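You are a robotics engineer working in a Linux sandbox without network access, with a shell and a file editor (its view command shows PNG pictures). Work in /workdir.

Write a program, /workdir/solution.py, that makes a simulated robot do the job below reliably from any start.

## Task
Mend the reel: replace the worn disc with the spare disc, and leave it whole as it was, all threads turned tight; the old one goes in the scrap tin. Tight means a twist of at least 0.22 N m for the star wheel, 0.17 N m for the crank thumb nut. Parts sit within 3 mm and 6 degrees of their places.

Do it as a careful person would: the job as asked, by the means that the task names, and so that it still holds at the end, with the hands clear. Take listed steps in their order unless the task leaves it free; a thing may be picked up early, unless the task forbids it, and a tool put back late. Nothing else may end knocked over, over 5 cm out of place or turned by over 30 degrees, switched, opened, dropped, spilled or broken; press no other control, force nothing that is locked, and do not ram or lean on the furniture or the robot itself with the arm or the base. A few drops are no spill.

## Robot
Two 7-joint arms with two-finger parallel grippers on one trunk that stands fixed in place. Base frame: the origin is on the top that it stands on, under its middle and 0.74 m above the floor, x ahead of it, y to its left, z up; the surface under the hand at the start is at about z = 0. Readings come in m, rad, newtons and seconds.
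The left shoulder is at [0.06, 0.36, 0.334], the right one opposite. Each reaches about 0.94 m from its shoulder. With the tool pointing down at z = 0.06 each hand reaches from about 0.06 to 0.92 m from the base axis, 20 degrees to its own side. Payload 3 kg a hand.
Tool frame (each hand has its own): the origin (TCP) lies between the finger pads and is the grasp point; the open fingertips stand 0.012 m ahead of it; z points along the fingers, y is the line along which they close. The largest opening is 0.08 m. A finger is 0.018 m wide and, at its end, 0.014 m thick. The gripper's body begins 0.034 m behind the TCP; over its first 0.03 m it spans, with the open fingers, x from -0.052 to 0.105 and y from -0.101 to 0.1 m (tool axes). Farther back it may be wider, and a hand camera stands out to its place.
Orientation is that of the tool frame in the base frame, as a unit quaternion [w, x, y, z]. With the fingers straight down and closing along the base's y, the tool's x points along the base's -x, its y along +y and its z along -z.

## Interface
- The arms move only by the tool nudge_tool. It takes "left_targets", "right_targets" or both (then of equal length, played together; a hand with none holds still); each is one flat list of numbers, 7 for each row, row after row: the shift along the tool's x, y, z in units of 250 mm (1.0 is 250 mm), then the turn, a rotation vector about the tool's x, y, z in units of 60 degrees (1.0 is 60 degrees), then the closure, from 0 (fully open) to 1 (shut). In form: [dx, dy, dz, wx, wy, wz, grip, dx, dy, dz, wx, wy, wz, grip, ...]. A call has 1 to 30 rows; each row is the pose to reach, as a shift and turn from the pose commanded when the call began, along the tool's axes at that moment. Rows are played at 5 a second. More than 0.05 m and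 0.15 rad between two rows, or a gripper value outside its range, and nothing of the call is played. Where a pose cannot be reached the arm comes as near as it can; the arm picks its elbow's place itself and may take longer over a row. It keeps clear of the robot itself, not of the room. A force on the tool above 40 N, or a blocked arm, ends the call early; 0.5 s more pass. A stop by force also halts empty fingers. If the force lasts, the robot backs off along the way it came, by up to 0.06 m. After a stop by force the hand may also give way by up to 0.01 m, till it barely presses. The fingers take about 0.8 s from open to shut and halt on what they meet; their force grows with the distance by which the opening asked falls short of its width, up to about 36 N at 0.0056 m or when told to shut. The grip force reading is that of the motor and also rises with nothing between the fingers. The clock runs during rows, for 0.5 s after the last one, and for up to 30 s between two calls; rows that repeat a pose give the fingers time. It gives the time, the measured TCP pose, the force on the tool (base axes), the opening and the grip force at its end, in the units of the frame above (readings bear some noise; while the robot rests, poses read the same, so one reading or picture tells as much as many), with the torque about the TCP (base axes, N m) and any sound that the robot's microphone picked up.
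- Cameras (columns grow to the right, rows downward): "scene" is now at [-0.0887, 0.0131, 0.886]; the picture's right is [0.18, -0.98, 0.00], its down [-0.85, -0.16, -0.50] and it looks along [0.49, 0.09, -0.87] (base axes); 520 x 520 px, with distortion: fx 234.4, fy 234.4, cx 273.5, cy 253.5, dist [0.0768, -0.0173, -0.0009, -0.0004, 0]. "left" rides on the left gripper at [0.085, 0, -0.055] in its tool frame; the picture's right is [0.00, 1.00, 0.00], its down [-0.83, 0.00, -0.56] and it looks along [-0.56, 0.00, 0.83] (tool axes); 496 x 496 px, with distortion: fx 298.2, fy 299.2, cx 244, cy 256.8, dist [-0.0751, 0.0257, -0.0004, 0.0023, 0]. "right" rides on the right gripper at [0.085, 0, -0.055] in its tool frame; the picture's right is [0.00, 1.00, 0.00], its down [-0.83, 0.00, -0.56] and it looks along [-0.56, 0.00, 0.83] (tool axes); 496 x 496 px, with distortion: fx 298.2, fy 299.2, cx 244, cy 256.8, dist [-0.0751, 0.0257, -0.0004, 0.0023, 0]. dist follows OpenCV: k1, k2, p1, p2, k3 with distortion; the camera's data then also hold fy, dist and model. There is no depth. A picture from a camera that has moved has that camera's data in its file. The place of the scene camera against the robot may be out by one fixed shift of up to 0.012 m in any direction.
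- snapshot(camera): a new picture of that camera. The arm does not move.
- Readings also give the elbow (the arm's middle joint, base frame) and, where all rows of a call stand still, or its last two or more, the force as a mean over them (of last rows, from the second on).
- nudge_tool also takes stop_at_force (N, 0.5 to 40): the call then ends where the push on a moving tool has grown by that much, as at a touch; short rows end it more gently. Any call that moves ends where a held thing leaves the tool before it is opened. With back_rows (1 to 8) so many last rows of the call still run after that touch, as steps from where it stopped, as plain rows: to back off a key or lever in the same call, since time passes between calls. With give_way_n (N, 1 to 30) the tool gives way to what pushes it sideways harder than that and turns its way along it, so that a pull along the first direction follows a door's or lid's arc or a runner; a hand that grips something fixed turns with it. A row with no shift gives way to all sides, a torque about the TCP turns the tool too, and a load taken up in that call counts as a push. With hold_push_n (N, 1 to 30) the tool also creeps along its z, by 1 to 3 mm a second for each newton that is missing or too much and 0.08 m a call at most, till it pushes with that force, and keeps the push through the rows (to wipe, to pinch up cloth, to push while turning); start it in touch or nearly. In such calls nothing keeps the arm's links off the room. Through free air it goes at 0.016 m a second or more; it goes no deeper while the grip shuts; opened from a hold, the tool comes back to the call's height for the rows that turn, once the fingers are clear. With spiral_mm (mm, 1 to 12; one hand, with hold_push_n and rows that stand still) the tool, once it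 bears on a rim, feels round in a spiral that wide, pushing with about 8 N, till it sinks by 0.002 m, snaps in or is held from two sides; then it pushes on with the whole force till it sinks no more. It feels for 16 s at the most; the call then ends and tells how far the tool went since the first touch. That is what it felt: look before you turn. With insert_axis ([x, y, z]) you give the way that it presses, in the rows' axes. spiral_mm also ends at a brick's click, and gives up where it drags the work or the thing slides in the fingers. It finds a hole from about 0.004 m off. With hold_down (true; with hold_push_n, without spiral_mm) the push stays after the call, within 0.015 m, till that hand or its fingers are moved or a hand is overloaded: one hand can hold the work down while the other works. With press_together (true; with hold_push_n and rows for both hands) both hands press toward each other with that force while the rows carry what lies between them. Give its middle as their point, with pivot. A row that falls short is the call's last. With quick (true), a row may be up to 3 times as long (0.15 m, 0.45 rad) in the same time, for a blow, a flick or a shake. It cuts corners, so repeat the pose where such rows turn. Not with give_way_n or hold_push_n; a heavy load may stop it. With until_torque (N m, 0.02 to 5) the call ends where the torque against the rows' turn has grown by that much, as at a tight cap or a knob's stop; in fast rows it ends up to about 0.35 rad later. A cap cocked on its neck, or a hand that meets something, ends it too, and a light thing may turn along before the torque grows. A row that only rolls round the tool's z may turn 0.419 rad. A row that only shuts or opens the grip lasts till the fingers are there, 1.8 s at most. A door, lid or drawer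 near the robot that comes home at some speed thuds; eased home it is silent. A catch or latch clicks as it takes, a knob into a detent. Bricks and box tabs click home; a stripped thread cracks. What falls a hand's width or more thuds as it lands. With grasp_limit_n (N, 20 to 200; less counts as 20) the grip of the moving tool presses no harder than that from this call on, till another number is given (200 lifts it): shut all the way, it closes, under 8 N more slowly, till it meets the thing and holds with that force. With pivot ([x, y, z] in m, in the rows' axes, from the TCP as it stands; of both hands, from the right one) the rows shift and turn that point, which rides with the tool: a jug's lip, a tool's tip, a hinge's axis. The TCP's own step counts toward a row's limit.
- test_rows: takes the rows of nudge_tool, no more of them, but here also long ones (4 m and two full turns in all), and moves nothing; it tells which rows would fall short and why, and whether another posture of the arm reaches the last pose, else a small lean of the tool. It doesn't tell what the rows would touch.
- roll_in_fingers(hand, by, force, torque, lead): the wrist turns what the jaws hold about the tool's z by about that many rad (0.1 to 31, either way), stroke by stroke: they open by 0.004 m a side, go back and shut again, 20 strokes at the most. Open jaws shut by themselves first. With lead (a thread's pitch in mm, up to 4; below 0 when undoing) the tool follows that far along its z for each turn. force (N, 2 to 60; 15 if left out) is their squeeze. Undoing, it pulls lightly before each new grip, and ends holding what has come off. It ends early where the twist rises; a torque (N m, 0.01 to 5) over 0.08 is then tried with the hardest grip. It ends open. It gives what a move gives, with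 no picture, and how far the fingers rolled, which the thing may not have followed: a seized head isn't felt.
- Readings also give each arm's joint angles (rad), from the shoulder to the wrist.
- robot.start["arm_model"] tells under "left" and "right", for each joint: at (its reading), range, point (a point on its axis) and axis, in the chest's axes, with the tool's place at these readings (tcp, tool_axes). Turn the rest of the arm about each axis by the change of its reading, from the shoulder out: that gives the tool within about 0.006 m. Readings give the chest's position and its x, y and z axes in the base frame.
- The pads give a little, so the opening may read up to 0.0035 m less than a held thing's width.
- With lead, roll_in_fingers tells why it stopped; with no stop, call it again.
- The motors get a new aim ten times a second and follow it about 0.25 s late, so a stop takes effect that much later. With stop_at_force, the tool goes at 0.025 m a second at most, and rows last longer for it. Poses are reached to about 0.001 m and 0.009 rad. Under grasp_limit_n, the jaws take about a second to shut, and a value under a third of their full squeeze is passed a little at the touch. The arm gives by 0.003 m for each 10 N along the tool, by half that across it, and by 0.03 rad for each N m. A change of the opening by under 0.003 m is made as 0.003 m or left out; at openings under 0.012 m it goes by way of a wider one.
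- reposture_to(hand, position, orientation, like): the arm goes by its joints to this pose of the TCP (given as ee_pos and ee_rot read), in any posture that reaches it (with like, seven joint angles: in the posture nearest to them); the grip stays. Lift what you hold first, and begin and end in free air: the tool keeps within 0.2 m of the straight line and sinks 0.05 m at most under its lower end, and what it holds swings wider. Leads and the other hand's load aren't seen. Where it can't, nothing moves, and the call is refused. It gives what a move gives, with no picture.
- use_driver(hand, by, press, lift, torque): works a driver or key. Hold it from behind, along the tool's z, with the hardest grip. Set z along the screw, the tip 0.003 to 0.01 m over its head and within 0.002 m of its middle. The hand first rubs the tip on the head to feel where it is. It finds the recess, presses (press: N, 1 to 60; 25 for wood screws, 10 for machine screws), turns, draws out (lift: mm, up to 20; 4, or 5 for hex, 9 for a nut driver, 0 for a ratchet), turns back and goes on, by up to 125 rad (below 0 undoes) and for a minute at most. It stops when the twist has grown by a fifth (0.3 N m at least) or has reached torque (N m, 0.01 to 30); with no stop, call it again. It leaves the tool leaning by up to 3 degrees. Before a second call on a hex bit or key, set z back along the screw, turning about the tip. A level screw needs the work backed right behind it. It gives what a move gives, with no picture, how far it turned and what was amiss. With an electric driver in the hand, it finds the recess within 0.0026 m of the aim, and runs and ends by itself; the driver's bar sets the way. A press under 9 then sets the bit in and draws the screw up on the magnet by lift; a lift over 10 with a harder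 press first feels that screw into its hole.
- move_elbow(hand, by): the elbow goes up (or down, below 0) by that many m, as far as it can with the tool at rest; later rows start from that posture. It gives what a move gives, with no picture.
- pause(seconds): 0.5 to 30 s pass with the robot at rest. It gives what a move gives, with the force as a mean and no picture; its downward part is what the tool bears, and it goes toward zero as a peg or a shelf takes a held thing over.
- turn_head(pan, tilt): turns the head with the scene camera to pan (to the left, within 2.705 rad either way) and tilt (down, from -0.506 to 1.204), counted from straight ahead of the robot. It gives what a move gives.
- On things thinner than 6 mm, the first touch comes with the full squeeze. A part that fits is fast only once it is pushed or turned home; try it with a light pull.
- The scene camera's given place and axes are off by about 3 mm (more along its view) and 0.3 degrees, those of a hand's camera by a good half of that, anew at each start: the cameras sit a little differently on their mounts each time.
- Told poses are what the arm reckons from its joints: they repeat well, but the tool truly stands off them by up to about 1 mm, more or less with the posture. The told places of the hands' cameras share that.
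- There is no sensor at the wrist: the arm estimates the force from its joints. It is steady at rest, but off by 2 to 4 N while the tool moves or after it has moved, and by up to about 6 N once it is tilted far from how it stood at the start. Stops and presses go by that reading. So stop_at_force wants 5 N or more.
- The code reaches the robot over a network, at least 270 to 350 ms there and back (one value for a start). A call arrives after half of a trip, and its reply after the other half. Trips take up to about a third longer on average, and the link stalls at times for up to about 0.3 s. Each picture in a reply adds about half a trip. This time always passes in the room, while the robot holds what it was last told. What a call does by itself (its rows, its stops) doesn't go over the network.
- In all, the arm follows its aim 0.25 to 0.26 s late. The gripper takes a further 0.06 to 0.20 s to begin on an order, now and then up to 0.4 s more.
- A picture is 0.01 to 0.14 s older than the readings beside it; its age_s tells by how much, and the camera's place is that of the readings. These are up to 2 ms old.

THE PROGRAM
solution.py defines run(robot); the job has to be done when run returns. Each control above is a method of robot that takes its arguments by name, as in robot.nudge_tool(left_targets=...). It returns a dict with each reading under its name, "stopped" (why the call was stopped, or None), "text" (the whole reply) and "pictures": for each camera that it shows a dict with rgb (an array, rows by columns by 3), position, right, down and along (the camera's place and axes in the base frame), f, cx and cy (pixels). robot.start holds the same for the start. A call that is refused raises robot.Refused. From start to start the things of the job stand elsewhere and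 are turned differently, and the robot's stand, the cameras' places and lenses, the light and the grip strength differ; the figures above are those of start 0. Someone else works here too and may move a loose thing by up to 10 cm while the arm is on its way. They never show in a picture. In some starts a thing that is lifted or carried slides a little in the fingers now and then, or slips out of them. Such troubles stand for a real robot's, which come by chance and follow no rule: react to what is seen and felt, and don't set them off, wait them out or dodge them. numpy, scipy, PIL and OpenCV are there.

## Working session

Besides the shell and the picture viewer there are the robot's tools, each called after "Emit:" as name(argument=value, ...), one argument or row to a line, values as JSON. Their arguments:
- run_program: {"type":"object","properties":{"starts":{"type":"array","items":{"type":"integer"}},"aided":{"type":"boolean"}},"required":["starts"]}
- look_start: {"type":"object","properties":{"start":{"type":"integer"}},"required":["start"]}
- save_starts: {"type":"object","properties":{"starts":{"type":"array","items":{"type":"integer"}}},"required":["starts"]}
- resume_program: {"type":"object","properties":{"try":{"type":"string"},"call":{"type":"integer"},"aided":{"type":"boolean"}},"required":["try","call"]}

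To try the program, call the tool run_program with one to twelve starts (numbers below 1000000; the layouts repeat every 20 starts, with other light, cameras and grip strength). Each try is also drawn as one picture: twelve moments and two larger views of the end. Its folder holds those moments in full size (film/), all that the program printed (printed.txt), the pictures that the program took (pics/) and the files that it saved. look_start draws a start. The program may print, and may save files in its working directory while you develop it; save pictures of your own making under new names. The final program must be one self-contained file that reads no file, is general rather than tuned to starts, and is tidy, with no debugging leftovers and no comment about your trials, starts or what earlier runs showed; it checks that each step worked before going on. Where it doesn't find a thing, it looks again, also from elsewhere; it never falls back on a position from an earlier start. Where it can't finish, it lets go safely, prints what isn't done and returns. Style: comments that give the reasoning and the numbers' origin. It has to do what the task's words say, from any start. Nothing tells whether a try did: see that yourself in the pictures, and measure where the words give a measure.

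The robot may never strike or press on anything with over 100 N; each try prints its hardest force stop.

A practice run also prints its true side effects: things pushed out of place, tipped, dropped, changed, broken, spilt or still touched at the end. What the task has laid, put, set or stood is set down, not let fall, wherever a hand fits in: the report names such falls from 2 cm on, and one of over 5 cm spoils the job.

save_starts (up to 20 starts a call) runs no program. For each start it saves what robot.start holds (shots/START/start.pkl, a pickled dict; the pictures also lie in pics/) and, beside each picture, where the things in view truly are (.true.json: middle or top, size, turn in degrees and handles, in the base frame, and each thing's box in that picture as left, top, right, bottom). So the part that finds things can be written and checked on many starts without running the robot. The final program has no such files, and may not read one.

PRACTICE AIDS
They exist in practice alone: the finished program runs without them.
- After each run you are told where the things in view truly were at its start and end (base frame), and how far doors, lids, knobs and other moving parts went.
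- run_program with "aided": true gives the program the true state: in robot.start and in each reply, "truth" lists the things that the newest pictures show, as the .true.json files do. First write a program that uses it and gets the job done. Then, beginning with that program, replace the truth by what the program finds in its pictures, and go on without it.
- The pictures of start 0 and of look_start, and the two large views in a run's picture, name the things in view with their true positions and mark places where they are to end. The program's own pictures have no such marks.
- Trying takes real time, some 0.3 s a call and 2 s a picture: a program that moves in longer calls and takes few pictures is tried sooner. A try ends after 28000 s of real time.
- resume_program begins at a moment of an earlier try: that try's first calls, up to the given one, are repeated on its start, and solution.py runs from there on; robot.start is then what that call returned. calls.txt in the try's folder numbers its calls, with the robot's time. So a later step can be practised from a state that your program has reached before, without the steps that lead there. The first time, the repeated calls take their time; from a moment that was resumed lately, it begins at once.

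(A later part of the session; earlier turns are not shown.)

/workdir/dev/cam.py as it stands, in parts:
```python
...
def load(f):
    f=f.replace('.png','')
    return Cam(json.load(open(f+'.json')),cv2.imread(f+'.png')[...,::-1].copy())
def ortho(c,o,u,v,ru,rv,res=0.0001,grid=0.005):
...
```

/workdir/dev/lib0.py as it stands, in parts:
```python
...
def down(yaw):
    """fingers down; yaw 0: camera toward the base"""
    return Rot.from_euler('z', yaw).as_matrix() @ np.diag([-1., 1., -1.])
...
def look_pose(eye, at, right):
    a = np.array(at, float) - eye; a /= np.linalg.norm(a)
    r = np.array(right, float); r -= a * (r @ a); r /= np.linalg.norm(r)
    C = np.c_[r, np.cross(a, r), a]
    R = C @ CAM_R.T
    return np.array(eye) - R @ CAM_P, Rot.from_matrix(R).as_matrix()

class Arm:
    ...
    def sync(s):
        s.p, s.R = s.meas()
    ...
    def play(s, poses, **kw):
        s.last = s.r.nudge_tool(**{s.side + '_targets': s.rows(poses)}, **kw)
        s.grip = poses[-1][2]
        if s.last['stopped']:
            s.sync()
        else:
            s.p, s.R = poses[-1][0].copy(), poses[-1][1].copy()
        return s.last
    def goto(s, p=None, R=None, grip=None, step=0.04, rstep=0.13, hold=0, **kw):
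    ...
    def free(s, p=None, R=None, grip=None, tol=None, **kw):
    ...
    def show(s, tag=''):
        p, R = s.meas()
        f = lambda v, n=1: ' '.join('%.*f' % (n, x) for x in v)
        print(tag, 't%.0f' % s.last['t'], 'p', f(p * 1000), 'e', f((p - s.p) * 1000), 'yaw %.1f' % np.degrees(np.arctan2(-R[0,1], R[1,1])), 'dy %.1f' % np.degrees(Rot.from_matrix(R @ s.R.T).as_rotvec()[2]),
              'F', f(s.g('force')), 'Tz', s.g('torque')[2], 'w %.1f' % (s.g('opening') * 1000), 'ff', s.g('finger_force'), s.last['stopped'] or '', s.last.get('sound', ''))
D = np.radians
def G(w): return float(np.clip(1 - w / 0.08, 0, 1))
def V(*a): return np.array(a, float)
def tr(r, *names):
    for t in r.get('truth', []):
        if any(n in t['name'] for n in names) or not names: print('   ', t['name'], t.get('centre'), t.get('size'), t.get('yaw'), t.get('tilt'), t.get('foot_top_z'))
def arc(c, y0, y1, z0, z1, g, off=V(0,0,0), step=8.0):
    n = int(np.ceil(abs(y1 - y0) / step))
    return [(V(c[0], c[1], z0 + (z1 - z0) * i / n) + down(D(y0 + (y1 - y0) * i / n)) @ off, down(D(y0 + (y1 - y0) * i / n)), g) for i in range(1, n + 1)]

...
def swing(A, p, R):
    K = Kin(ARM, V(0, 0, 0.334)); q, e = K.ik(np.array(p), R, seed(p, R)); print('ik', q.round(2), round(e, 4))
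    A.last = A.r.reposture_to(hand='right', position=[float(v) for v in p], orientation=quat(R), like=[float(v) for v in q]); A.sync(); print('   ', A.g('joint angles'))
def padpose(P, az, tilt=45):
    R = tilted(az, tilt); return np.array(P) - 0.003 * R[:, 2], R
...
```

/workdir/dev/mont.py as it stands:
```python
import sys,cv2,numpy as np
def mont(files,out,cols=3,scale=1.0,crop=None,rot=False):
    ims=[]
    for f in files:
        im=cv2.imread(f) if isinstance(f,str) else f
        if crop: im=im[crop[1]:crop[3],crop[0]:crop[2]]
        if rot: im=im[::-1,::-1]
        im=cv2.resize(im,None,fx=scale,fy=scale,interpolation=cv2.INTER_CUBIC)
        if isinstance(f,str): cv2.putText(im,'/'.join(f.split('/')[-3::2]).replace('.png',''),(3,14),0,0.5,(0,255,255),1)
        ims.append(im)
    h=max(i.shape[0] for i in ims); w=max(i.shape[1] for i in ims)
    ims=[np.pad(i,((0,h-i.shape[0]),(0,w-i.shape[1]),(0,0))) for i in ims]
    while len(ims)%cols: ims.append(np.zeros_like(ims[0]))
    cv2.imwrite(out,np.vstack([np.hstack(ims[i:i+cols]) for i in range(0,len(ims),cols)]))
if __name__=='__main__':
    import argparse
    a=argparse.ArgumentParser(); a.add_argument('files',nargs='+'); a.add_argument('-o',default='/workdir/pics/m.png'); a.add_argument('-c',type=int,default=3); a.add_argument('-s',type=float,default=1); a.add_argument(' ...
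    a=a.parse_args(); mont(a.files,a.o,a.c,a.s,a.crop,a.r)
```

```bash
cd /workdir; cat >> dev/lib0.py <<'E'
def tset(A, xy, z, az, w):
    """tilted set-down; z is the pad centre's height"""
    p, R = padpose(V(xy[0], xy[1], 0.24), az); swing(A, p, R)
    A.free(*padpose(V(xy[0], xy[1], z + 0.008), az)); A.goto(*padpose(V(xy[0], xy[1], z - 0.003), az), step=0.003, stop_at_force=5); A.show('set')
    A.goto(grip=G(w)); A.sync(); A.free(*padpose(V(xy[0], xy[1], z + 0.03), az)); r = A.r.snapshot(camera='right')
    A.free(*padpose(V(xy[0], xy[1], 0.24), az)); return r
E
cat > dev/e8.py <<'E'
def run(robot):
    A = Arm(robot, 'right')
    c = np.array([0.352, 0.1, 0]); az = 0
    A.free(grip=G(0.075))
    swing(A, *padpose(c + [0,0,0.24], az)); robot.snapshot(camera='right')
    A.free(*padpose(c + [0,0,0.15], az), tol=0.001); robot.snapshot(camera='right')
    A.goto(*padpose(c + [0,0,0.112], az), step=0.005, stop_at_force=6); A.show('at cover'); robot.snapshot(camera='right')
    A.goto(grip=1); A.show('shut')
    A.goto(*padpose(c + [0,0,0.14], az), step=0.005); A.show('up'); 
    A.goto(*padpose(c + [0,0,0.205], az), step=0.01); A.show('up'); tr(robot.snapshot(camera='right'), 'cover', 'plate', 'disc')
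    A.free(*padpose(c + [0,0,0.24], az))
    tr(tset(A, (0.36, -0.05), 0.015, -30, 0.075), 'cover', 'plate', 'disc')
    swing(A, c + [0,0,0.26], down(D(90)))
    A.free(c + [0,0,0.19]); tr(robot.snapshot(camera='right'), 'plate', 'disc')
    p, R = look_pose(np.array([0.352, -0.05, 0.15]), [0.352, 0.1, 0.125], [-1, 0, 0])
    A.free(c + [0,-0.1,0.26]); swing(A, p + [0,0,0.08], R); A.free(p, R); tr(robot.snapshot(camera='right'), 'plate', 'disc')
    A.free(p + [0,0,0.1], R)
E
cat dev/lib0.py dev/e8.py > solution.py
```

```text
(no output)
```

Emit:
resume_program(
  try="009_start0",
  call=198,
  aided=true,
)

```text
start 0: the program crashed; ended at 491 s after 18 calls; force stops 1, the hardest at 80 N; side effects: troll cover is still touched; picture: runs/010_start0/film.png
truly, at the start (base frame, m): spare disc middle [0.291, -0.066, 0.005], turned 71.0 degrees; drag cover middle [0.352, 0.1, 0.115], turned -90.0 degrees; reel crank middle [0.352, 0.087, 0.18], turned -90.0 degrees; star wheel middle [0.352, 0.098, 0.154], turned -90.0 degrees; crank thumb nut middle [0.352, 0.1, 0.177], turned -90.0 degrees; troll scrap top [0.417, -0.176, 0.004], turned -106.0 degrees; leaflet middle [0.576, 0.19, 0.133], turned -92.0 degrees; scrap tin middle [0.417, -0.176, 0.014], turned -106.0 degrees
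truly, at the end (base frame, m): spare disc middle [0.291, -0.066, 0.005], turned 71.0 degrees; pressure plate middle [0.352, 0.1, 0.113], turned -90.0 degrees; drag cover middle [0.36, -0.05, 0.073], turned -120.0 degrees; spacer sleeve middle [0.22, -0.088, 0.008], turned -90.0 degrees; reel crank middle [0.361, -0.303, 0.019], turned -90.0 degrees; star wheel middle [0.28, -0.15, 0.006], turned 20.0 degrees; crank thumb nut middle [0.208, -0.15, 0.008], turned 119.0 degrees; troll scrap top [0.417, -0.176, 0.004], turned -106.0 degrees; scrap tin middle [0.417, -0.176, 0.014], turned -106.0 degrees; leaflet middle [0.576, 0.19, 0.133], turned -92.0 degrees
ik [ 1.15  0.05  0.    2.35 -1.18  0.77 -1.08] 0.0
    [1.012, 0.054, 0.136, 2.347, -1.197, 0.775, -1.079]
at cover t479 p 350.4 100.0 114.0 e 0.5 0.0 -0.1 yaw 179.9 dy -0.1 F 0.9 0.8 0.1 Tz 0.04 w 75.1 ff 0.0  
shut t481 p 350.3 100.0 114.4 e 0.4 0.0 0.3 yaw 179.9 dy -0.1 F 0.8 0.8 0.4 Tz 0.03 w 54.8 ff 36.0  
up t483 p 349.7 99.8 140.6 e -0.2 -0.2 -1.5 yaw -180.0 dy 0.0 F -1.6 -0.6 -4.6 Tz 0.01 w 54.8 ff 35.8  
up t486 p 349.7 98.9 207.0 e -0.2 -1.1 -0.1 yaw 179.9 dy -0.1 F 1.5 0.5 -1.9 Tz -0.24 w 54.4 ff 35.6  
    spare disc [0.291, -0.066, 0.005] [0.046, 0.046, 0.009] 71.0 0 [0.0, 0.009]
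    pressure plate [0.352, 0.1, 0.113] [0.046, 0.046, 0.016] -90.0 0 [0.105, 0.121]
    drag cover [0.351, 0.099, 0.207] [0.055, 0.054, 0.036] -90.0 1 [0.188, 0.226]
ik [ 1.06 -0.16  0.    2.57 -0.98  1.02 -0.89] 0.0
    [1.014, -0.155, 0.047, 2.569, -0.97, 1.018, -0.902]
Traceback (most recent call last):
  File "solution.py", line 142, in run
    tr(tset(A, (0.36, -0.05), 0.015, -30, 0.075), 'cover', 'plate', 'disc')
       ~~~~^^^^^^^^^^^^^^^^^^^^^^^^^^^^^^^^^^^^^
  File "solution.py", line 128, in tset
    A.free(*padpose(V(xy[0], xy[1], z + 0.008), az)); A.goto(*padpose(V(xy[0], xy[1], z - 0.003), az), step=0.003, stop_at_force=5); A.show('set')
    ~~~~~~^^^^^^^^^^^^^^^^^^^^^^^^^^^^^^^^^^^^^^^^^^
  File "solution.py", line 57, in free
    if e > 0.01: raise RuntimeError('short %s %s' % (s.p, p))
                 ^^^^^^^^^^^^^^^^^^^^^^^^^^^^^^^^^^^^^^^^^^^^
RuntimeError: short [ 0.3586 -0.0492  0.0741] [ 0.35816288 -0.04893934  0.02512132]
```

```bash
cd /workdir; R=$(ls -d runs/* | tail -1); echo $R; tail -1 $R/calls.txt; ls $R/pics/*.png; python3 dev/mont.py $(ls $R/pics/*_right.png | tail -n 7) -c 4 -s 1 -o pics/m1.png
```

```text
runs/010_start0
216 490.8 s nudge_tool
runs/010_start0/pics/247_right.png
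runs/010_start0/pics/254_right.png
runs/010_start0/pics/256_right.png
runs/010_start0/pics/260_right.png
```

View /workdir/pics/m1.png

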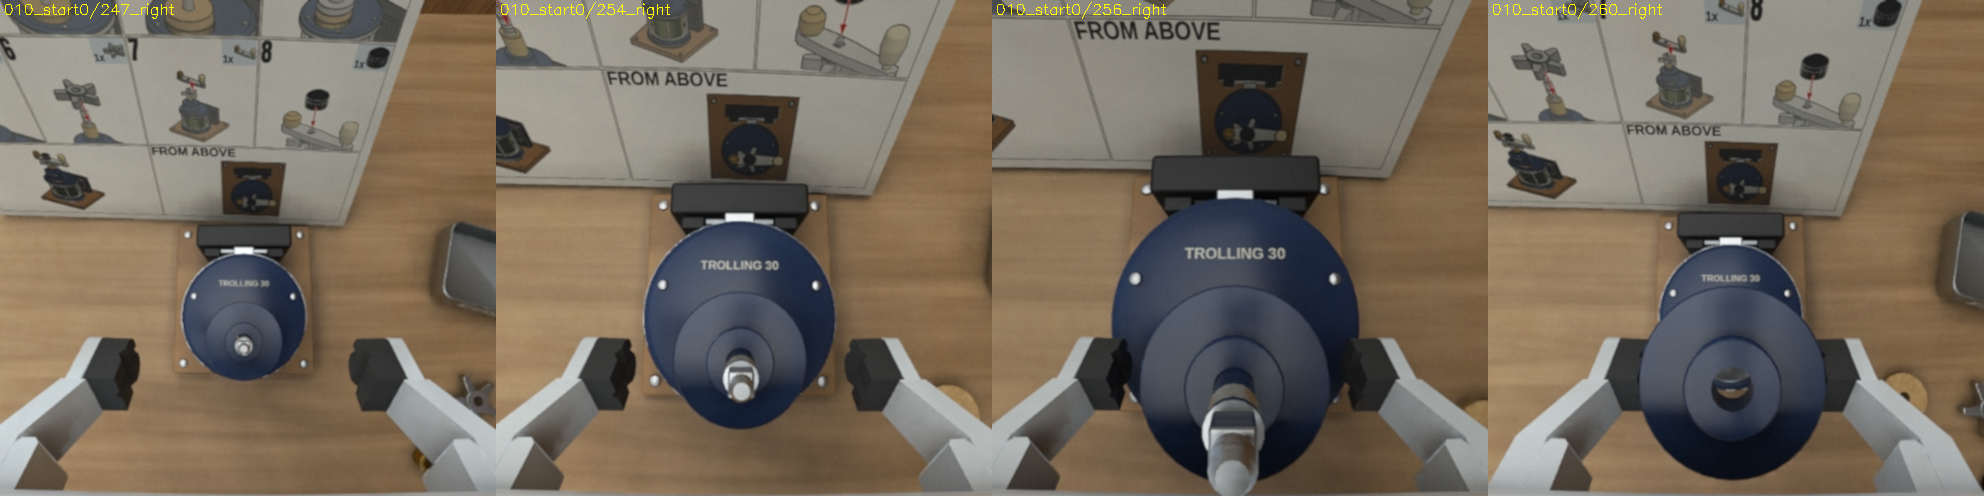

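```bash
cd /workdir; sed -n 208,216p runs/010_start0/calls.txt; cat > dev/e8.py <<'E'
def run(robot):
    A = Arm(robot, 'right'); A.grip = 1
    c = np.array([0.352, 0.1, 0]); az = 0
    A.free(*padpose(c + [0,0,0.24], az))
    tr(tset(A, (0.60, -0.17), 0.015, 90, 0.075), 'cover', 'plate', 'disc')
    swing(A, c + [0,0,0.26], down(D(90)))
    A.free(c + [0,0,0.19]); tr(robot.snapshot(camera='right'), 'plate', 'disc')
    p, R = look_pose(np.array([0.352, -0.06, 0.18]), [0.352, 0.1, 0.11], [-1, 0, 0])
    A.free(c + [0,-0.1,0.26]); swing(A, p + [0,0,0.08], R); A.free(p, R); tr(robot.snapshot(camera='right'), 'plate', 'disc')
    A.free(p + [0,0,0.1], R)
    swing(A, *padpose(c + [0,0,0.24], az)); robot.snapshot(camera='right')
    A.free(*padpose(c + [0,0,0.15], az), grip=G(0.06), tol=0.001); robot.snapshot(camera='right')
    A.goto(*padpose(c + [0,0,0.1185], az), step=0.005, stop_at_force=6); A.show('at plate'); robot.snapshot(camera='right')
    A.goto(grip=1); A.show('shut')
    A.goto(*padpose(c + [0,0,0.14], az), step=0.005); A.show('up'); 
    A.goto(*padpose(c + [0,0,0.205], az), step=0.01); A.show('up'); tr(robot.snapshot(camera='right'), 'plate', 'disc')
    A.free(*padpose(c + [0,0,0.24], az))
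    tr(tset(A, (0.60, -0.31), 0.0135, 90, 0.06), 'plate', 'disc')
    swing(A, *padpose(c + [0,0,0.24], az)); robot.snapshot(camera='right')
    A.free(*padpose(c + [0,0,0.15], az), grip=G(0.06), tol=0.001); tr(robot.snapshot(camera='right'), 'disc')
E
cat dev/lib0.py dev/e8.py > solution.py
```

```text
208 478.6 s nudge_tool
209 478.9 s snapshot
210 481.1 s nudge_tool
211 483.2 s nudge_tool
212 485.5 s nudge_tool
213 485.9 s snapshot
214 487.1 s nudge_tool
215 488.8 s reposture_to
216 490.8 s nudge_tool
```

Emit:
resume_program(
  try="010_start0",
  call=213,
  aided=true,
)

```text
start 0: the program ran to its end; ended at 559 s after 46 calls; force stops 0; side effects: none; picture: runs/011_start0/film.png
truly, at the start (base frame, m): spare disc middle [0.291, -0.066, 0.005], turned 71.0 degrees; drag cover middle [0.352, 0.1, 0.115], turned -90.0 degrees; reel crank middle [0.352, 0.087, 0.18], turned -90.0 degrees; star wheel middle [0.352, 0.098, 0.154], turned -90.0 degrees; crank thumb nut middle [0.352, 0.1, 0.177], turned -90.0 degrees; troll scrap top [0.417, -0.176, 0.004], turned -106.0 degrees; leaflet middle [0.576, 0.19, 0.133], turned -92.0 degrees; scrap tin middle [0.417, -0.176, 0.014], turned -106.0 degrees
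truly, at the end (base frame, m): spare disc middle [0.291, -0.066, 0.005], turned 71.0 degrees; pressure plate middle [0.352, 0.1, 0.113], turned -61.0 degrees; drag cover middle [0.599, -0.17, 0.018], turned 0.0 degrees; spacer sleeve middle [0.22, -0.088, 0.008], turned -90.0 degrees; reel crank middle [0.361, -0.303, 0.019], turned -90.0 degrees; star wheel middle [0.28, -0.15, 0.006], turned 20.0 degrees; crank thumb nut middle [0.208, -0.15, 0.008], turned 119.0 degrees; leaflet middle [0.576, 0.19, 0.133], turned -92.0 degrees; scrap tin middle [0.417, -0.176, 0.014], turned -106.0 degrees
.0 0.0 yaw -90.0 dy 0.0 F -0.4 0.3 -0.5 Tz 0.06 w 54.4 ff 35.5 stopped in row 4 (right hand): the force on the tool changed by as much as was asked; the commanded pose now lies on the row's line, as far along as the tool got 
    spare disc [0.291, -0.066, 0.005] [0.046, 0.046, 0.009] 71.0 0 [0.0, 0.009]
    drag cover [0.599, -0.17, 0.018] [0.055, 0.054, 0.036] 0.0 0 [0.0, 0.036]
ik [ 1.01  0.07  0.    2.17 -0.    0.89 -0.57] 0.0
    [0.852, 0.073, 0.157, 2.176, -0.017, 0.89, -0.552]
    spare disc [0.291, -0.066, 0.005] [0.046, 0.046, 0.009] 71.0 0 [0.0, 0.009]
    pressure plate [0.352, 0.1, 0.113] [0.046, 0.046, 0.016] -90.0 0 [0.105, 0.121]
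    worn disc [0.352, 0.1, 0.101] [0.046, 0.046, 0.009] -90.0 0 [0.096, 0.105]
ik [ 0.94 -0.16 -0.    2.58  0.91  0.41 -1.42] 0.0
    [0.941, -0.162, 0.0, 2.576, 0.916, 0.405, -1.424]
    spare disc [0.291, -0.066, 0.005] [0.046, 0.046, 0.009] 71.0 0 [0.0, 0.009]
    pressure plate [0.352, 0.1, 0.113] [0.046, 0.046, 0.016] -90.0 0 [0.105, 0.121]
    worn disc [0.352, 0.1, 0.101] [0.046, 0.046, 0.009] -90.0 0 [0.096, 0.105]
ik [ 1.15  0.05  0.    2.35 -1.18  0.77 -1.08] 0.0
    [0.962, 0.054, 0.185, 2.347, -1.192, 0.773, -1.08]
at plate t527 p 350.5 99.4 119.7 e 0.6 -0.6 -0.9 yaw -179.9 dy 0.1 F -0.6 0.2 0.8 Tz -0.07 w 59.6 ff 0.0  
shut t529 p 350.6 99.7 120.1 e 0.7 -0.3 -0.5 yaw 180.0 dy -0.0 F -0.2 0.6 0.3 Tz -0.05 w 44.8 ff 35.1  
up t531 p 350.7 99.3 141.6 e 0.8 -0.7 -0.5 yaw -180.0 dy 0.0 F 1.3 0.0 -1.2 Tz -0.19 w 44.8 ff 35.8  
up t533 p 349.9 99.7 190.2 e 0.0 0.0 0.0 yaw 180.0 dy 0.0 F 0.2 -0.1 -0.7 Tz -0.11 w 16.6 ff 0.0 stopped in row 6 (right hand): the held thing left the tool; the commanded pose is now the measured one 
    spare disc [0.291, -0.066, 0.005] [0.046, 0.046, 0.009] 71.0 0 [0.0, 0.009]
    pressure plate [0.352, 0.1, 0.113] [0.046, 0.046, 0.016] -61.0 0 [0.105, 0.121]
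ik [-0.13  0.18 -0.    2.15  0.88  1.14  0.92] 0.0
    [-0.075, 0.182, -0.058, 2.147, 0.894, 1.143, 0.911]
set t543 p 600.0 -313.4 15.1 e 0.0 0.0 0.0 yaw -90.0 dy 0.0 F -0.6 0.7 1.2 Tz 0.03 w 0.0 ff 26.0 stopped in row 4 (right hand): the force on the tool changed by as much as was asked; the commanded pose now lies on the row's line, as far along as the tool got 
    spare disc [0.291, -0.066, 0.005] [0.046, 0.046, 0.009] 71.0 0 [0.0, 0.009]
ik [ 1.15  0.05  0.    2.35 -1.18  0.77 -1.08] 0.0
    [0.942, 0.054, 0.208, 2.347, -1.197, 0.778, -1.079]
    spare disc [0.291, -0.066, 0.005] [0.046, 0.046, 0.009] 71.0 0 [0.0, 0.009]
```

```bash
cd /workdir; R=$(ls -d runs/* | tail -1); echo $R; tail -1 $R/calls.txt; python3 dev/mont.py $(ls $R/pics/*_right.png | tail -n 10) -c 4 -s 1 -o pics/m1.png
```

```text
runs/011_start0
259 558.8 s snapshot
```

View /workdir/pics/m1.png

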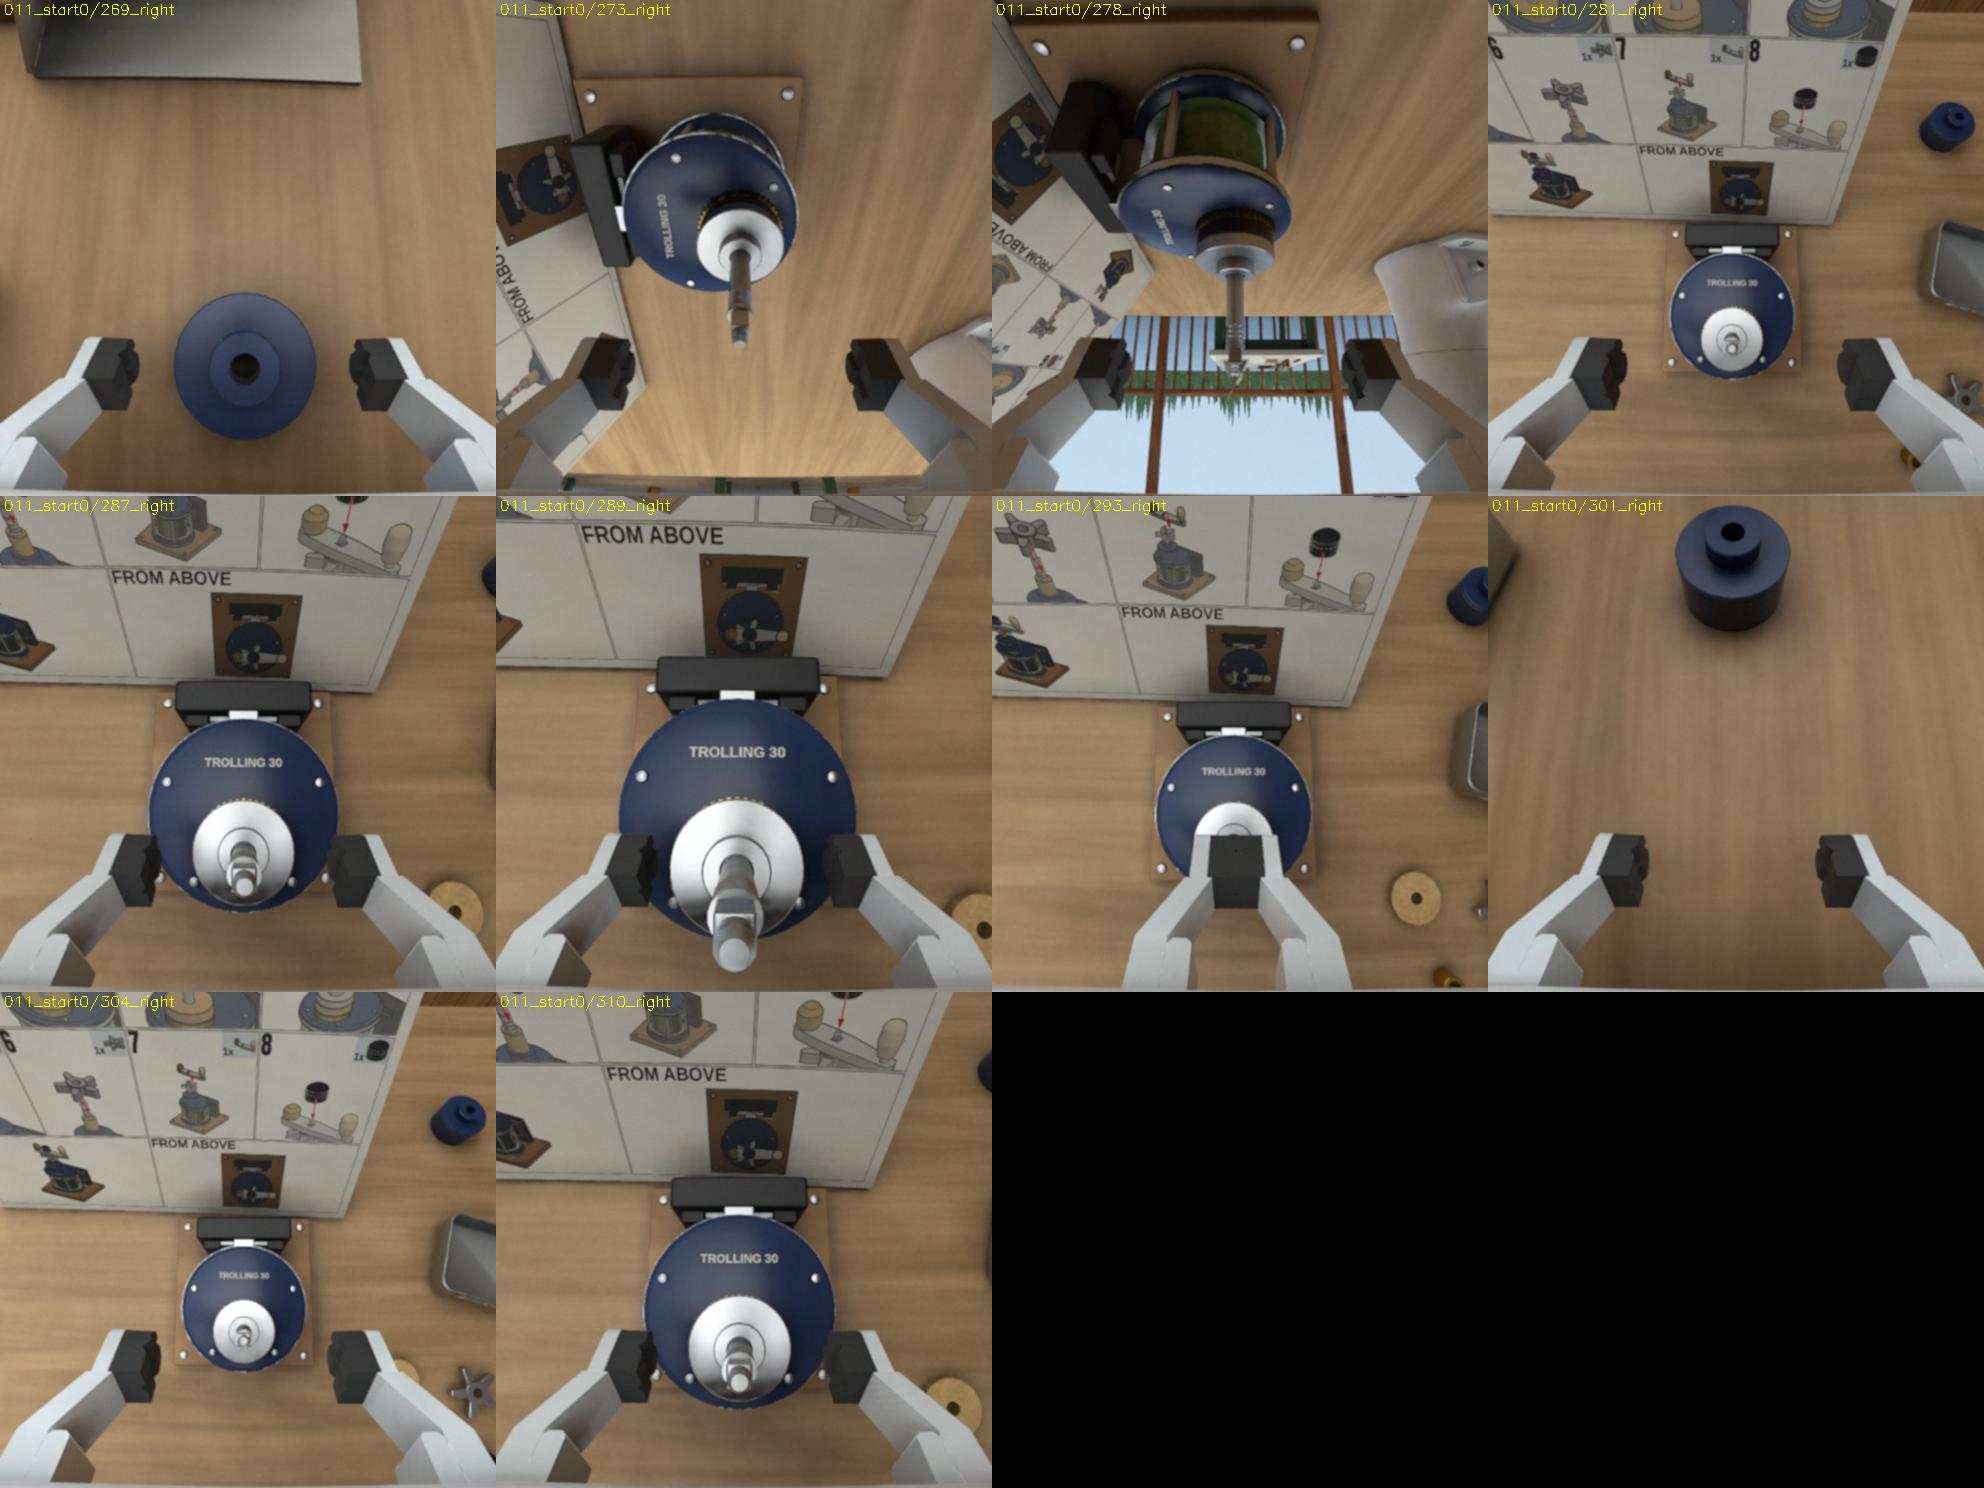

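```bash
cd /workdir; sed -n 236,248p runs/011_start0/calls.txt; cat > dev/e9.py <<'E'
def run(robot):
    A = Arm(robot, 'right'); A.grip = G(0.06)
    c = np.array([0.352, 0.1, 0]); az = 0
    A.p, A.R = padpose(c + [0,0,0.1185], az)
    A.goto(grip=1); A.show('shut')
    for z in np.arange(0.124, 0.20, 0.006):
        A.goto(*padpose(c + [0,0,z], az), step=0.003); A.show('up'); tr(robot.snapshot(camera='right'), 'plate')
        if A.last['stopped']: break
E
cat dev/lib0.py dev/e9.py > solution.py; python3 -c "
import sys; sys.path.insert(0,'dev')
from cam import *
c=load('runs/011_start0/pics/278_right')
a=ortho(c,[0.352,0.1,0.],[1,0,0],[0,0,1],(-0.04,0.04),(0.08,0.185),res=0.0001,grid=0.005)
c=load('runs/009_start0/pics/222_right')
b=ortho(c,[0.352,0.1,0.],[1,0,0],[0,0,1],(-0.02,0.02),(0.08,0.185),res=0.0001,grid=0.005)
c=load('runs/011_start0/pics/273_right')
d=ortho(c,[0.352,0.1,0.],[1,0,0],[0,0,1],(-0.04,0.04),(0.08,0.185),res=0.0001,grid=0.005)
cv2.imwrite('pics/m1.png',np.hstack([a,b,d]))
"
```

```text
236 523.9 s nudge_tool
237 524.3 s snapshot
238 526.9 s nudge_tool
239 527.3 s snapshot
240 529.2 s nudge_tool
241 531.1 s nudge_tool
242 532.9 s nudge_tool
243 533.4 s snapshot
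244 534.9 s nudge_tool
245 538.8 s reposture_to
246 540.9 s nudge_tool
247 542.9 s nudge_tool
248 544.5 s nudge_tool
```

View /workdir/pics/m1.png

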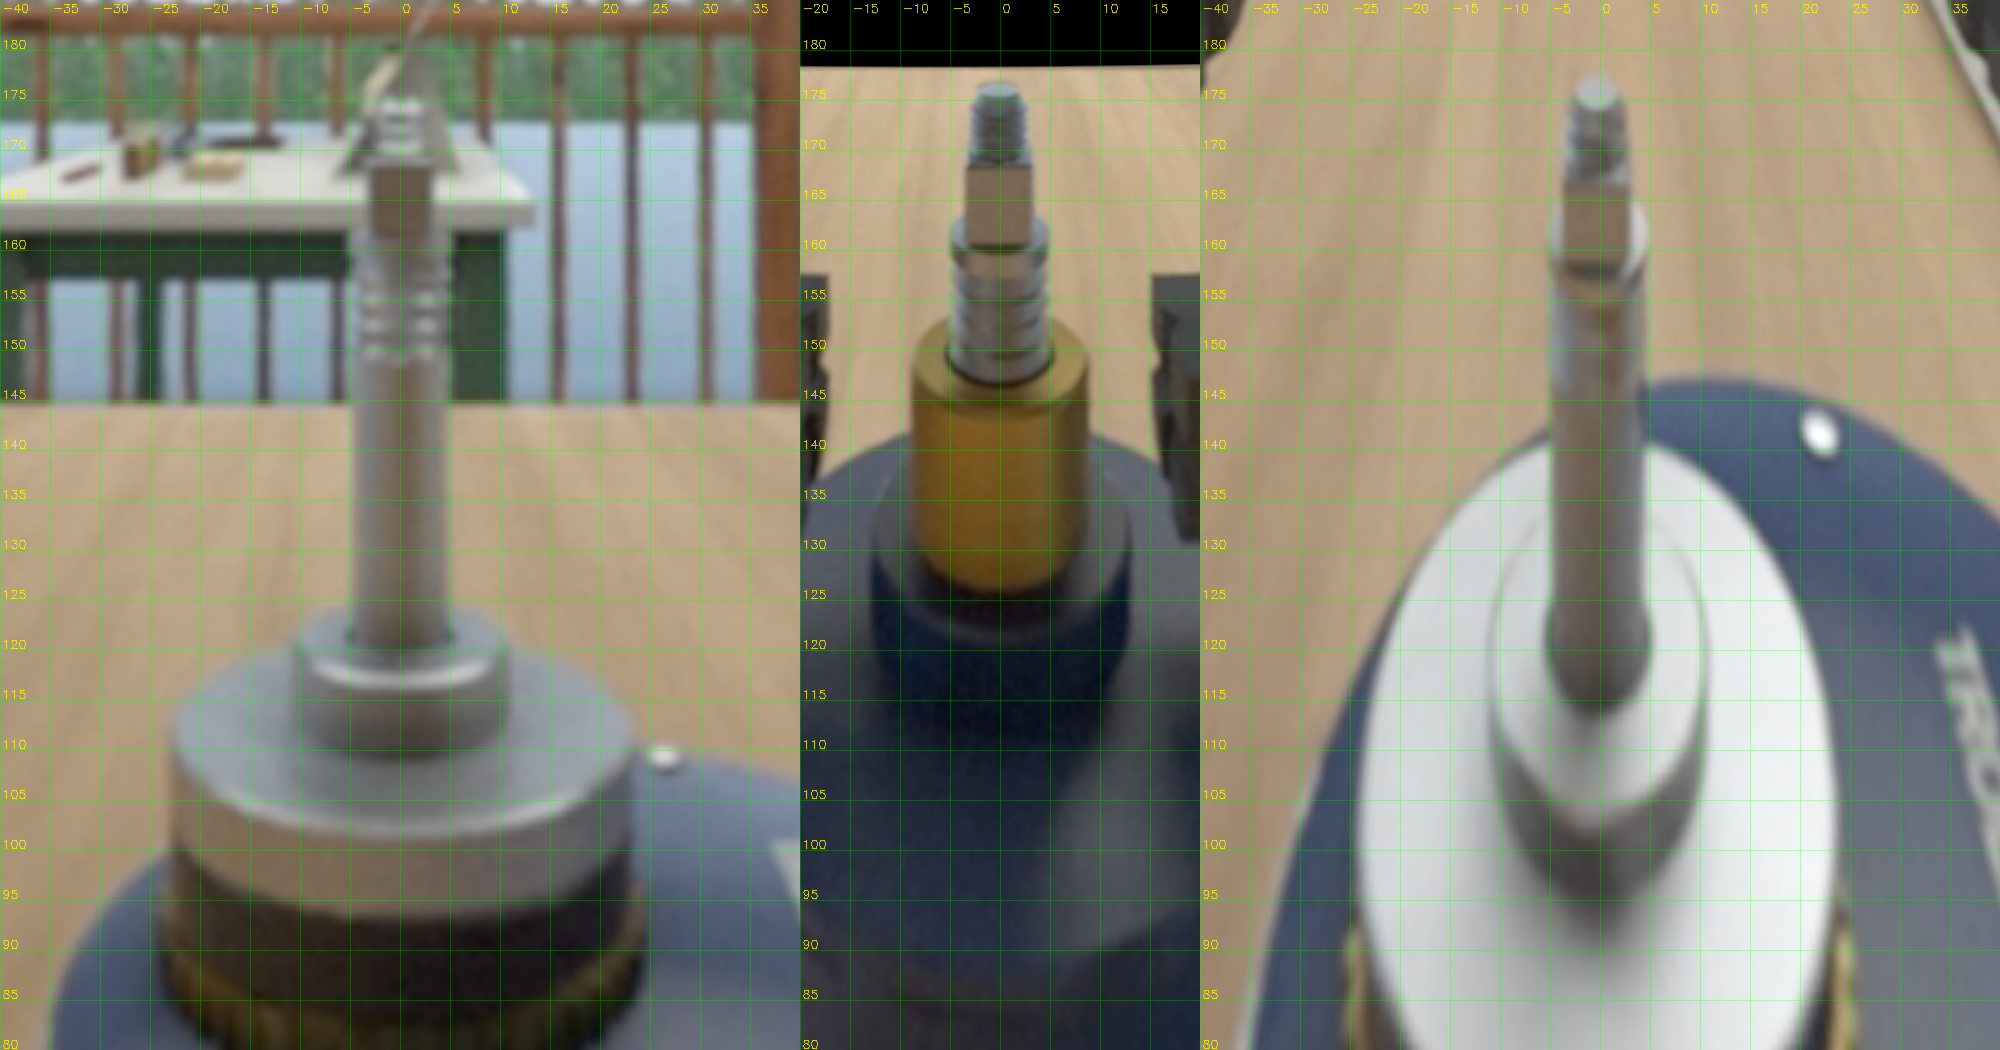

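Emit:
resume_program(
  try="011_start0",
  call=239,
  aided=true,
)

```text
start 0: the program ran to its end; ended at 556 s after 27 calls; force stops 0; side effects: troll plate is still touched; picture: runs/012_start0/film.png
truly, at the start (base frame, m): spare disc middle [0.291, -0.066, 0.005], turned 71.0 degrees; drag cover middle [0.352, 0.1, 0.115], turned -90.0 degrees; reel crank middle [0.352, 0.087, 0.18], turned -90.0 degrees; star wheel middle [0.352, 0.098, 0.154], turned -90.0 degrees; crank thumb nut middle [0.352, 0.1, 0.177], turned -90.0 degrees; troll scrap top [0.417, -0.176, 0.004], turned -106.0 degrees; leaflet middle [0.576, 0.19, 0.133], turned -92.0 degrees; scrap tin middle [0.417, -0.176, 0.014], turned -106.0 degrees
truly, at the end (base frame, m): spare disc middle [0.291, -0.066, 0.005], turned 71.0 degrees; pressure plate middle [0.352, 0.1, 0.189], turned -90.0 degrees; drag cover middle [0.599, -0.17, 0.018], turned 0.0 degrees; spacer sleeve middle [0.22, -0.088, 0.008], turned -90.0 degrees; reel crank middle [0.361, -0.303, 0.019], turned -90.0 degrees; star wheel middle [0.28, -0.15, 0.006], turned 20.0 degrees; crank thumb nut middle [0.208, -0.15, 0.008], turned 119.0 degrees; worn disc middle [0.352, 0.099, 0.101], turned -88.0 degrees; leaflet middle [0.576, 0.19, 0.133], turned -92.0 degrees; scrap tin middle [0.417, -0.176, 0.014], turned -106.0 degrees
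.3 -0.5 yaw 180.0 dy -0.0 F 0.4 0.8 0.0 Tz -0.07 w 44.8 ff 35.2  
up t530 p 350.7 99.3 125.6 e 0.8 -0.7 -0.5 yaw 180.0 dy -0.0 F 1.3 -0.5 -0.8 Tz -0.15 w 44.8 ff 35.6  
    pressure plate [0.352, 0.099, 0.119] [0.046, 0.046, 0.016] -90.0 0 [0.111, 0.127]
up t533 p 350.7 99.3 131.5 e 0.8 -0.7 -0.6 yaw 180.0 dy -0.0 F 0.3 1.2 -0.4 Tz -0.27 w 44.8 ff 36.0  
    pressure plate [0.352, 0.099, 0.124] [0.046, 0.046, 0.016] -90.0 0 [0.116, 0.133]
up t535 p 350.1 99.5 137.7 e 0.2 -0.5 -0.4 yaw 180.0 dy -0.0 F 0.4 1.5 -0.4 Tz -0.22 w 44.8 ff 35.9  
    pressure plate [0.352, 0.099, 0.131] [0.046, 0.046, 0.016] -90.0 0 [0.123, 0.139]
up t537 p 349.9 99.5 143.5 e 0.0 -0.5 -0.6 yaw 180.0 dy -0.0 F 1.1 0.2 -2.1 Tz -0.13 w 44.8 ff 36.2  
    pressure plate [0.352, 0.099, 0.136] [0.046, 0.046, 0.016] -90.0 0 [0.128, 0.144]
up t539 p 350.3 99.7 149.4 e 0.4 -0.3 -0.7 yaw 180.0 dy -0.0 F 1.6 0.0 -1.5 Tz -0.11 w 44.8 ff 35.6  
    pressure plate [0.352, 0.099, 0.142] [0.046, 0.046, 0.016] -90.0 0 [0.134, 0.15]
up t541 p 349.9 99.5 155.2 e 0.0 -0.5 -0.9 yaw 180.0 dy -0.0 F -0.1 -0.4 -1.0 Tz -0.11 w 44.8 ff 36.1  
    pressure plate [0.351, 0.099, 0.148] [0.046, 0.046, 0.016] -90.0 0 [0.14, 0.156]
up t543 p 349.8 99.8 158.1 e -0.1 -0.2 -4.0 yaw -179.9 dy 0.1 F 0.2 3.0 -11.3 Tz -0.28 w 44.8 ff 35.6  
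    pressure plate [0.351, 0.099, 0.151] [0.046, 0.046, 0.016] -90.0 1 [0.143, 0.16]
up t545 p 350.1 99.7 167.0 e 0.2 -0.3 -1.1 yaw 180.0 dy -0.0 F 0.0 -0.3 -1.2 Tz -0.17 w 44.8 ff 35.9  
    pressure plate [0.352, 0.1, 0.16] [0.046, 0.046, 0.016] -90.0 0 [0.152, 0.168]
up t547 p 350.1 99.8 173.6 e 0.2 -0.2 -0.5 yaw 180.0 dy -0.0 F 1.0 -0.2 -1.3 Tz -0.1 w 44.8 ff 35.8  
    pressure plate [0.352, 0.1, 0.166] [0.046, 0.046, 0.016] -90.0 0 [0.158, 0.174]
up t549 p 350.3 99.7 179.2 e 0.4 -0.3 -0.9 yaw 180.0 dy -0.0 F 0.6 0.1 -0.9 Tz -0.14 w 44.8 ff 35.3  
    pressure plate [0.352, 0.1, 0.172] [0.046, 0.046, 0.016] -90.0 0 [0.164, 0.18]
up t551 p 350.4 100.0 184.7 e 0.5 0.0 -1.4 yaw 180.0 dy -0.0 F 0.0 -0.3 -0.5 Tz -0.08 w 44.8 ff 35.4  
    pressure plate [0.352, 0.1, 0.178] [0.046, 0.046, 0.016] -90.0 0 [0.17, 0.186]
up t553 p 350.3 99.9 191.0 e 0.4 -0.1 -1.1 yaw 180.0 dy -0.0 F 0.3 -0.7 -0.9 Tz -0.14 w 44.8 ff 36.2  
    pressure plate [0.352, 0.1, 0.184] [0.046, 0.046, 0.016] -90.0 0 [0.176, 0.192]
up t555 p 350.3 100.0 196.4 e 0.4 0.0 -1.7 yaw 180.0 dy -0.0 F 0.2 0.6 -2.2 Tz -0.29 w 44.8 ff 37.0  
    pressure plate [0.352, 0.1, 0.189] [0.046, 0.046, 0.016] -90.0 0 [0.181, 0.197]
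```

```bash
cd /workdir; R=$(ls -d runs/* | tail -1); echo $R; head -12 $R/printed.txt | cut -c1-200; tail -1 $R/calls.txt
```

```text
runs/012_start0
shut t529 p 350.6 99.7 120.1 e 0.7 -0.3 -0.5 yaw 180.0 dy -0.0 F 0.4 0.8 0.0 Tz -0.07 w 44.8 ff 35.2  
up t530 p 350.7 99.3 125.6 e 0.8 -0.7 -0.5 yaw 180.0 dy -0.0 F 1.3 -0.5 -0.8 Tz -0.15 w 44.8 ff 35.6  
    pressure plate [0.352, 0.099, 0.119] [0.046, 0.046, 0.016] -90.0 0 [0.111, 0.127]
up t533 p 350.7 99.3 131.5 e 0.8 -0.7 -0.6 yaw 180.0 dy -0.0 F 0.3 1.2 -0.4 Tz -0.27 w 44.8 ff 36.0  
    pressure plate [0.352, 0.099, 0.124] [0.046, 0.046, 0.016] -90.0 0 [0.116, 0.133]
up t535 p 350.1 99.5 137.7 e 0.2 -0.5 -0.4 yaw 180.0 dy -0.0 F 0.4 1.5 -0.4 Tz -0.22 w 44.8 ff 35.9  
    pressure plate [0.352, 0.099, 0.131] [0.046, 0.046, 0.016] -90.0 0 [0.123, 0.139]
up t537 p 349.9 99.5 143.5 e 0.0 -0.5 -0.6 yaw 180.0 dy -0.0 F 1.1 0.2 -2.1 Tz -0.13 w 44.8 ff 36.2  
    pressure plate [0.352, 0.099, 0.136] [0.046, 0.046, 0.016] -90.0 0 [0.128, 0.144]
up t539 p 350.3 99.7 149.4 e 0.4 -0.3 -0.7 yaw 180.0 dy -0.0 F 1.6 0.0 -1.5 Tz -0.11 w 44.8 ff 35.6  
    pressure plate [0.352, 0.099, 0.142] [0.046, 0.046, 0.016] -90.0 0 [0.134, 0.15]
up t541 p 349.9 99.5 155.2 e 0.0 -0.5 -0.9 yaw 180.0 dy -0.0 F -0.1 -0.4 -1.0 Tz -0.11 w 44.8 ff 36.1  
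266 555.9 s snapshot
```

```bash
cd /workdir; cat > dev/e10.py <<'E'
def run(robot):
    A = Arm(robot, 'right'); A.grip = 1
    c = np.array([0.352, 0.1, 0]); y0, y1 = -18, 198
    off = V(0.0014, 0.0008, 0)
    A.free(c + off + [0,0,0.19], down(D(y1)), tol=0.0004); A.show('over')
    A.goto(c + off + [0,0,0.160], down(D(y1)), step=0.002, stop_at_force=5); A.show('touch'); tr(robot.snapshot(camera='right'), 'star')
    A.goto(A.p - [0,0,0.001], hold=1); A.show('press'); tr(robot.snapshot(camera='right'), 'star')
    z = A.p[2]; 
    P = lambda z, y, g: (c + [0,0,z], down(D(y)), g)
    for k in range(14):
        if k:
            A.play([P(z, y0, 1), P(z, y0, G(0.066))] + arc(c, y0, y1, z, z, G(0.066), step=22)[:6])
            A.play(arc(c, y0, y1, z, z, G(0.066), step=22)[6:]); A.sync(); A.goto(*P(z, y1, 0)[:2])
            A.play([P(z, y1, 1)] * 2)
        cc = A.p.copy()
        for a, b in ((y1, 90), (90, y0)):
            A.play(arc(cc, a, b, z, z, 1, step=10 if k > 8 else 22), until_torque=0.15); A.show('turned %d' % k)
            if A.last['stopped']: break
        tr(robot.snapshot(camera='right'), 'star')
        if A.last['stopped'] or k > 11: break
        z -= 0.00075
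E
cat dev/lib0.py dev/e10.py > solution.py
```

```text
(no output)
```

Emit:
resume_program(
  try="008_start0",
  call=161,
  aided=true,
)

```text
start 0: the program ran to its end; ended at 465 s after 39 calls; force stops 0; side effects: troll star is still touched; picture: runs/013_start0/film.png
truly, at the start (base frame, m): spare disc middle [0.291, -0.066, 0.005], turned 71.0 degrees; drag cover middle [0.352, 0.1, 0.115], turned -90.0 degrees; reel crank middle [0.352, 0.087, 0.18], turned -90.0 degrees; star wheel middle [0.352, 0.098, 0.154], turned -90.0 degrees; crank thumb nut middle [0.352, 0.1, 0.177], turned -90.0 degrees; troll scrap top [0.417, -0.176, 0.004], turned -106.0 degrees; leaflet middle [0.576, 0.19, 0.133], turned -92.0 degrees; scrap tin middle [0.417, -0.176, 0.014], turned -106.0 degrees
truly, at the end (base frame, m): spare disc middle [0.291, -0.066, 0.005], turned 71.0 degrees; drag cover middle [0.352, 0.1, 0.115], turned -90.0 degrees; spacer sleeve middle [0.352, 0.1, 0.141], turned -90.0 degrees; reel crank middle [0.361, -0.303, 0.019], turned -90.0 degrees; star wheel middle [0.351, 0.098, 0.16], turned -105.0 degrees; crank thumb nut middle [0.221, -0.151, 0.008], turned 122.0 degrees; troll scrap top [0.417, -0.176, 0.004], turned -106.0 degrees; leaflet middle [0.576, 0.19, 0.133], turned -92.0 degrees; scrap tin middle [0.417, -0.176, 0.014], turned -106.0 degrees
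over t407 p 353.7 101.0 189.2 e 0.0 0.0 0.0 yaw -162.4 dy 0.0 F -0.6 1.0 0.5 Tz 0.11 w 51.8 ff 36.0  
touch t410 p 353.5 101.2 170.0 e 0.0 0.0 0.0 yaw -161.9 dy 0.0 F -1.0 1.0 1.0 Tz 0.2 w 51.8 ff 35.8 stopped in row 13 (right hand): the force on the tool changed by as much as was asked; the commanded pose now lies on the row's line, as far along as the tool got 
    star wheel [0.351, 0.103, 0.167] [0.051, 0.053, 0.011] 127.0 0 [0.161, 0.172]
press t412 p 353.5 101.2 170.0 e 0.0 0.0 1.0 yaw -161.9 dy 0.0 F -1.4 0.3 3.3 Tz 0.2 w 51.8 ff 35.8  
    star wheel [0.351, 0.103, 0.167] [0.051, 0.053, 0.011] 127.0 0 [0.161, 0.172]
turned 0 t414 p 352.8 100.1 167.9 e -0.7 -1.1 -1.1 yaw 89.8 dy -0.2 F -2.7 -4.2 0.5 Tz 0.06 w 51.8 ff 36.1  
turned 0 t416 p 352.3 101.1 168.6 e -1.2 -0.1 -0.4 yaw -18.2 dy -0.2 F -1.6 -1.6 -0.8 Tz 0.04 w 51.8 ff 35.7  
    star wheel [0.352, 0.098, 0.166] [0.051, 0.053, 0.011] -89.0 2 [0.159, 0.172]
turned 1 t427 p 352.5 100.8 167.7 e 0.5 0.8 -0.6 yaw 89.6 dy -0.4 F 0.1 3.9 1.3 Tz -0.07 w 51.8 ff 35.9  
turned 1 t429 p 353.1 100.0 167.2 e 1.1 0.0 -1.1 yaw -18.6 dy -0.6 F 2.8 1.2 0.2 Tz -0.05 w 51.8 ff 36.2  
    star wheel [0.353, 0.102, 0.162] [0.051, 0.053, 0.011] 55.0 0 [0.156, 0.167]
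turned 2 t440 p 352.4 100.8 167.0 e 0.4 0.8 -0.5 yaw 89.4 dy -0.6 F 0.3 4.0 -0.1 Tz 0.02 w 51.8 ff 35.8  
turned 2 t442 p 353.0 100.2 166.5 e 1.0 0.2 -1.0 yaw -18.5 dy -0.5 F 3.8 -0.2 -0.4 Tz -0.05 w 51.8 ff 36.1  
    star wheel [0.35, 0.099, 0.161] [0.051, 0.053, 0.011] -161.0 0 [0.155, 0.166]
turned 3 t452 p 352.3 101.0 166.3 e 0.3 1.0 -0.5 yaw 89.4 dy -0.6 F 1.5 4.3 0.8 Tz 0.11 w 51.8 ff 36.3  
turned 3 t454 p 353.3 100.0 166.0 e 1.3 0.0 -0.8 yaw -18.8 dy -0.8 F 3.1 1.8 0.1 Tz 0.14 w 51.8 ff 36.3  
    star wheel [0.354, 0.099, 0.16] [0.051, 0.053, 0.011] -18.0 0 [0.154, 0.165]
turned 4 t464 p 352.4 101.0 165.4 e 0.0 0.0 0.0 yaw 111.2 dy 0.0 F -0.1 -0.4 0.3 Tz -0.01 w 51.8 ff 36.5 stopped in row 5 (right hand): the torque grew by the amount asked; the commanded pose is now the measured one 
    star wheel [0.351, 0.098, 0.16] [0.051, 0.053, 0.011] -105.0 0 [0.154, 0.165]
```

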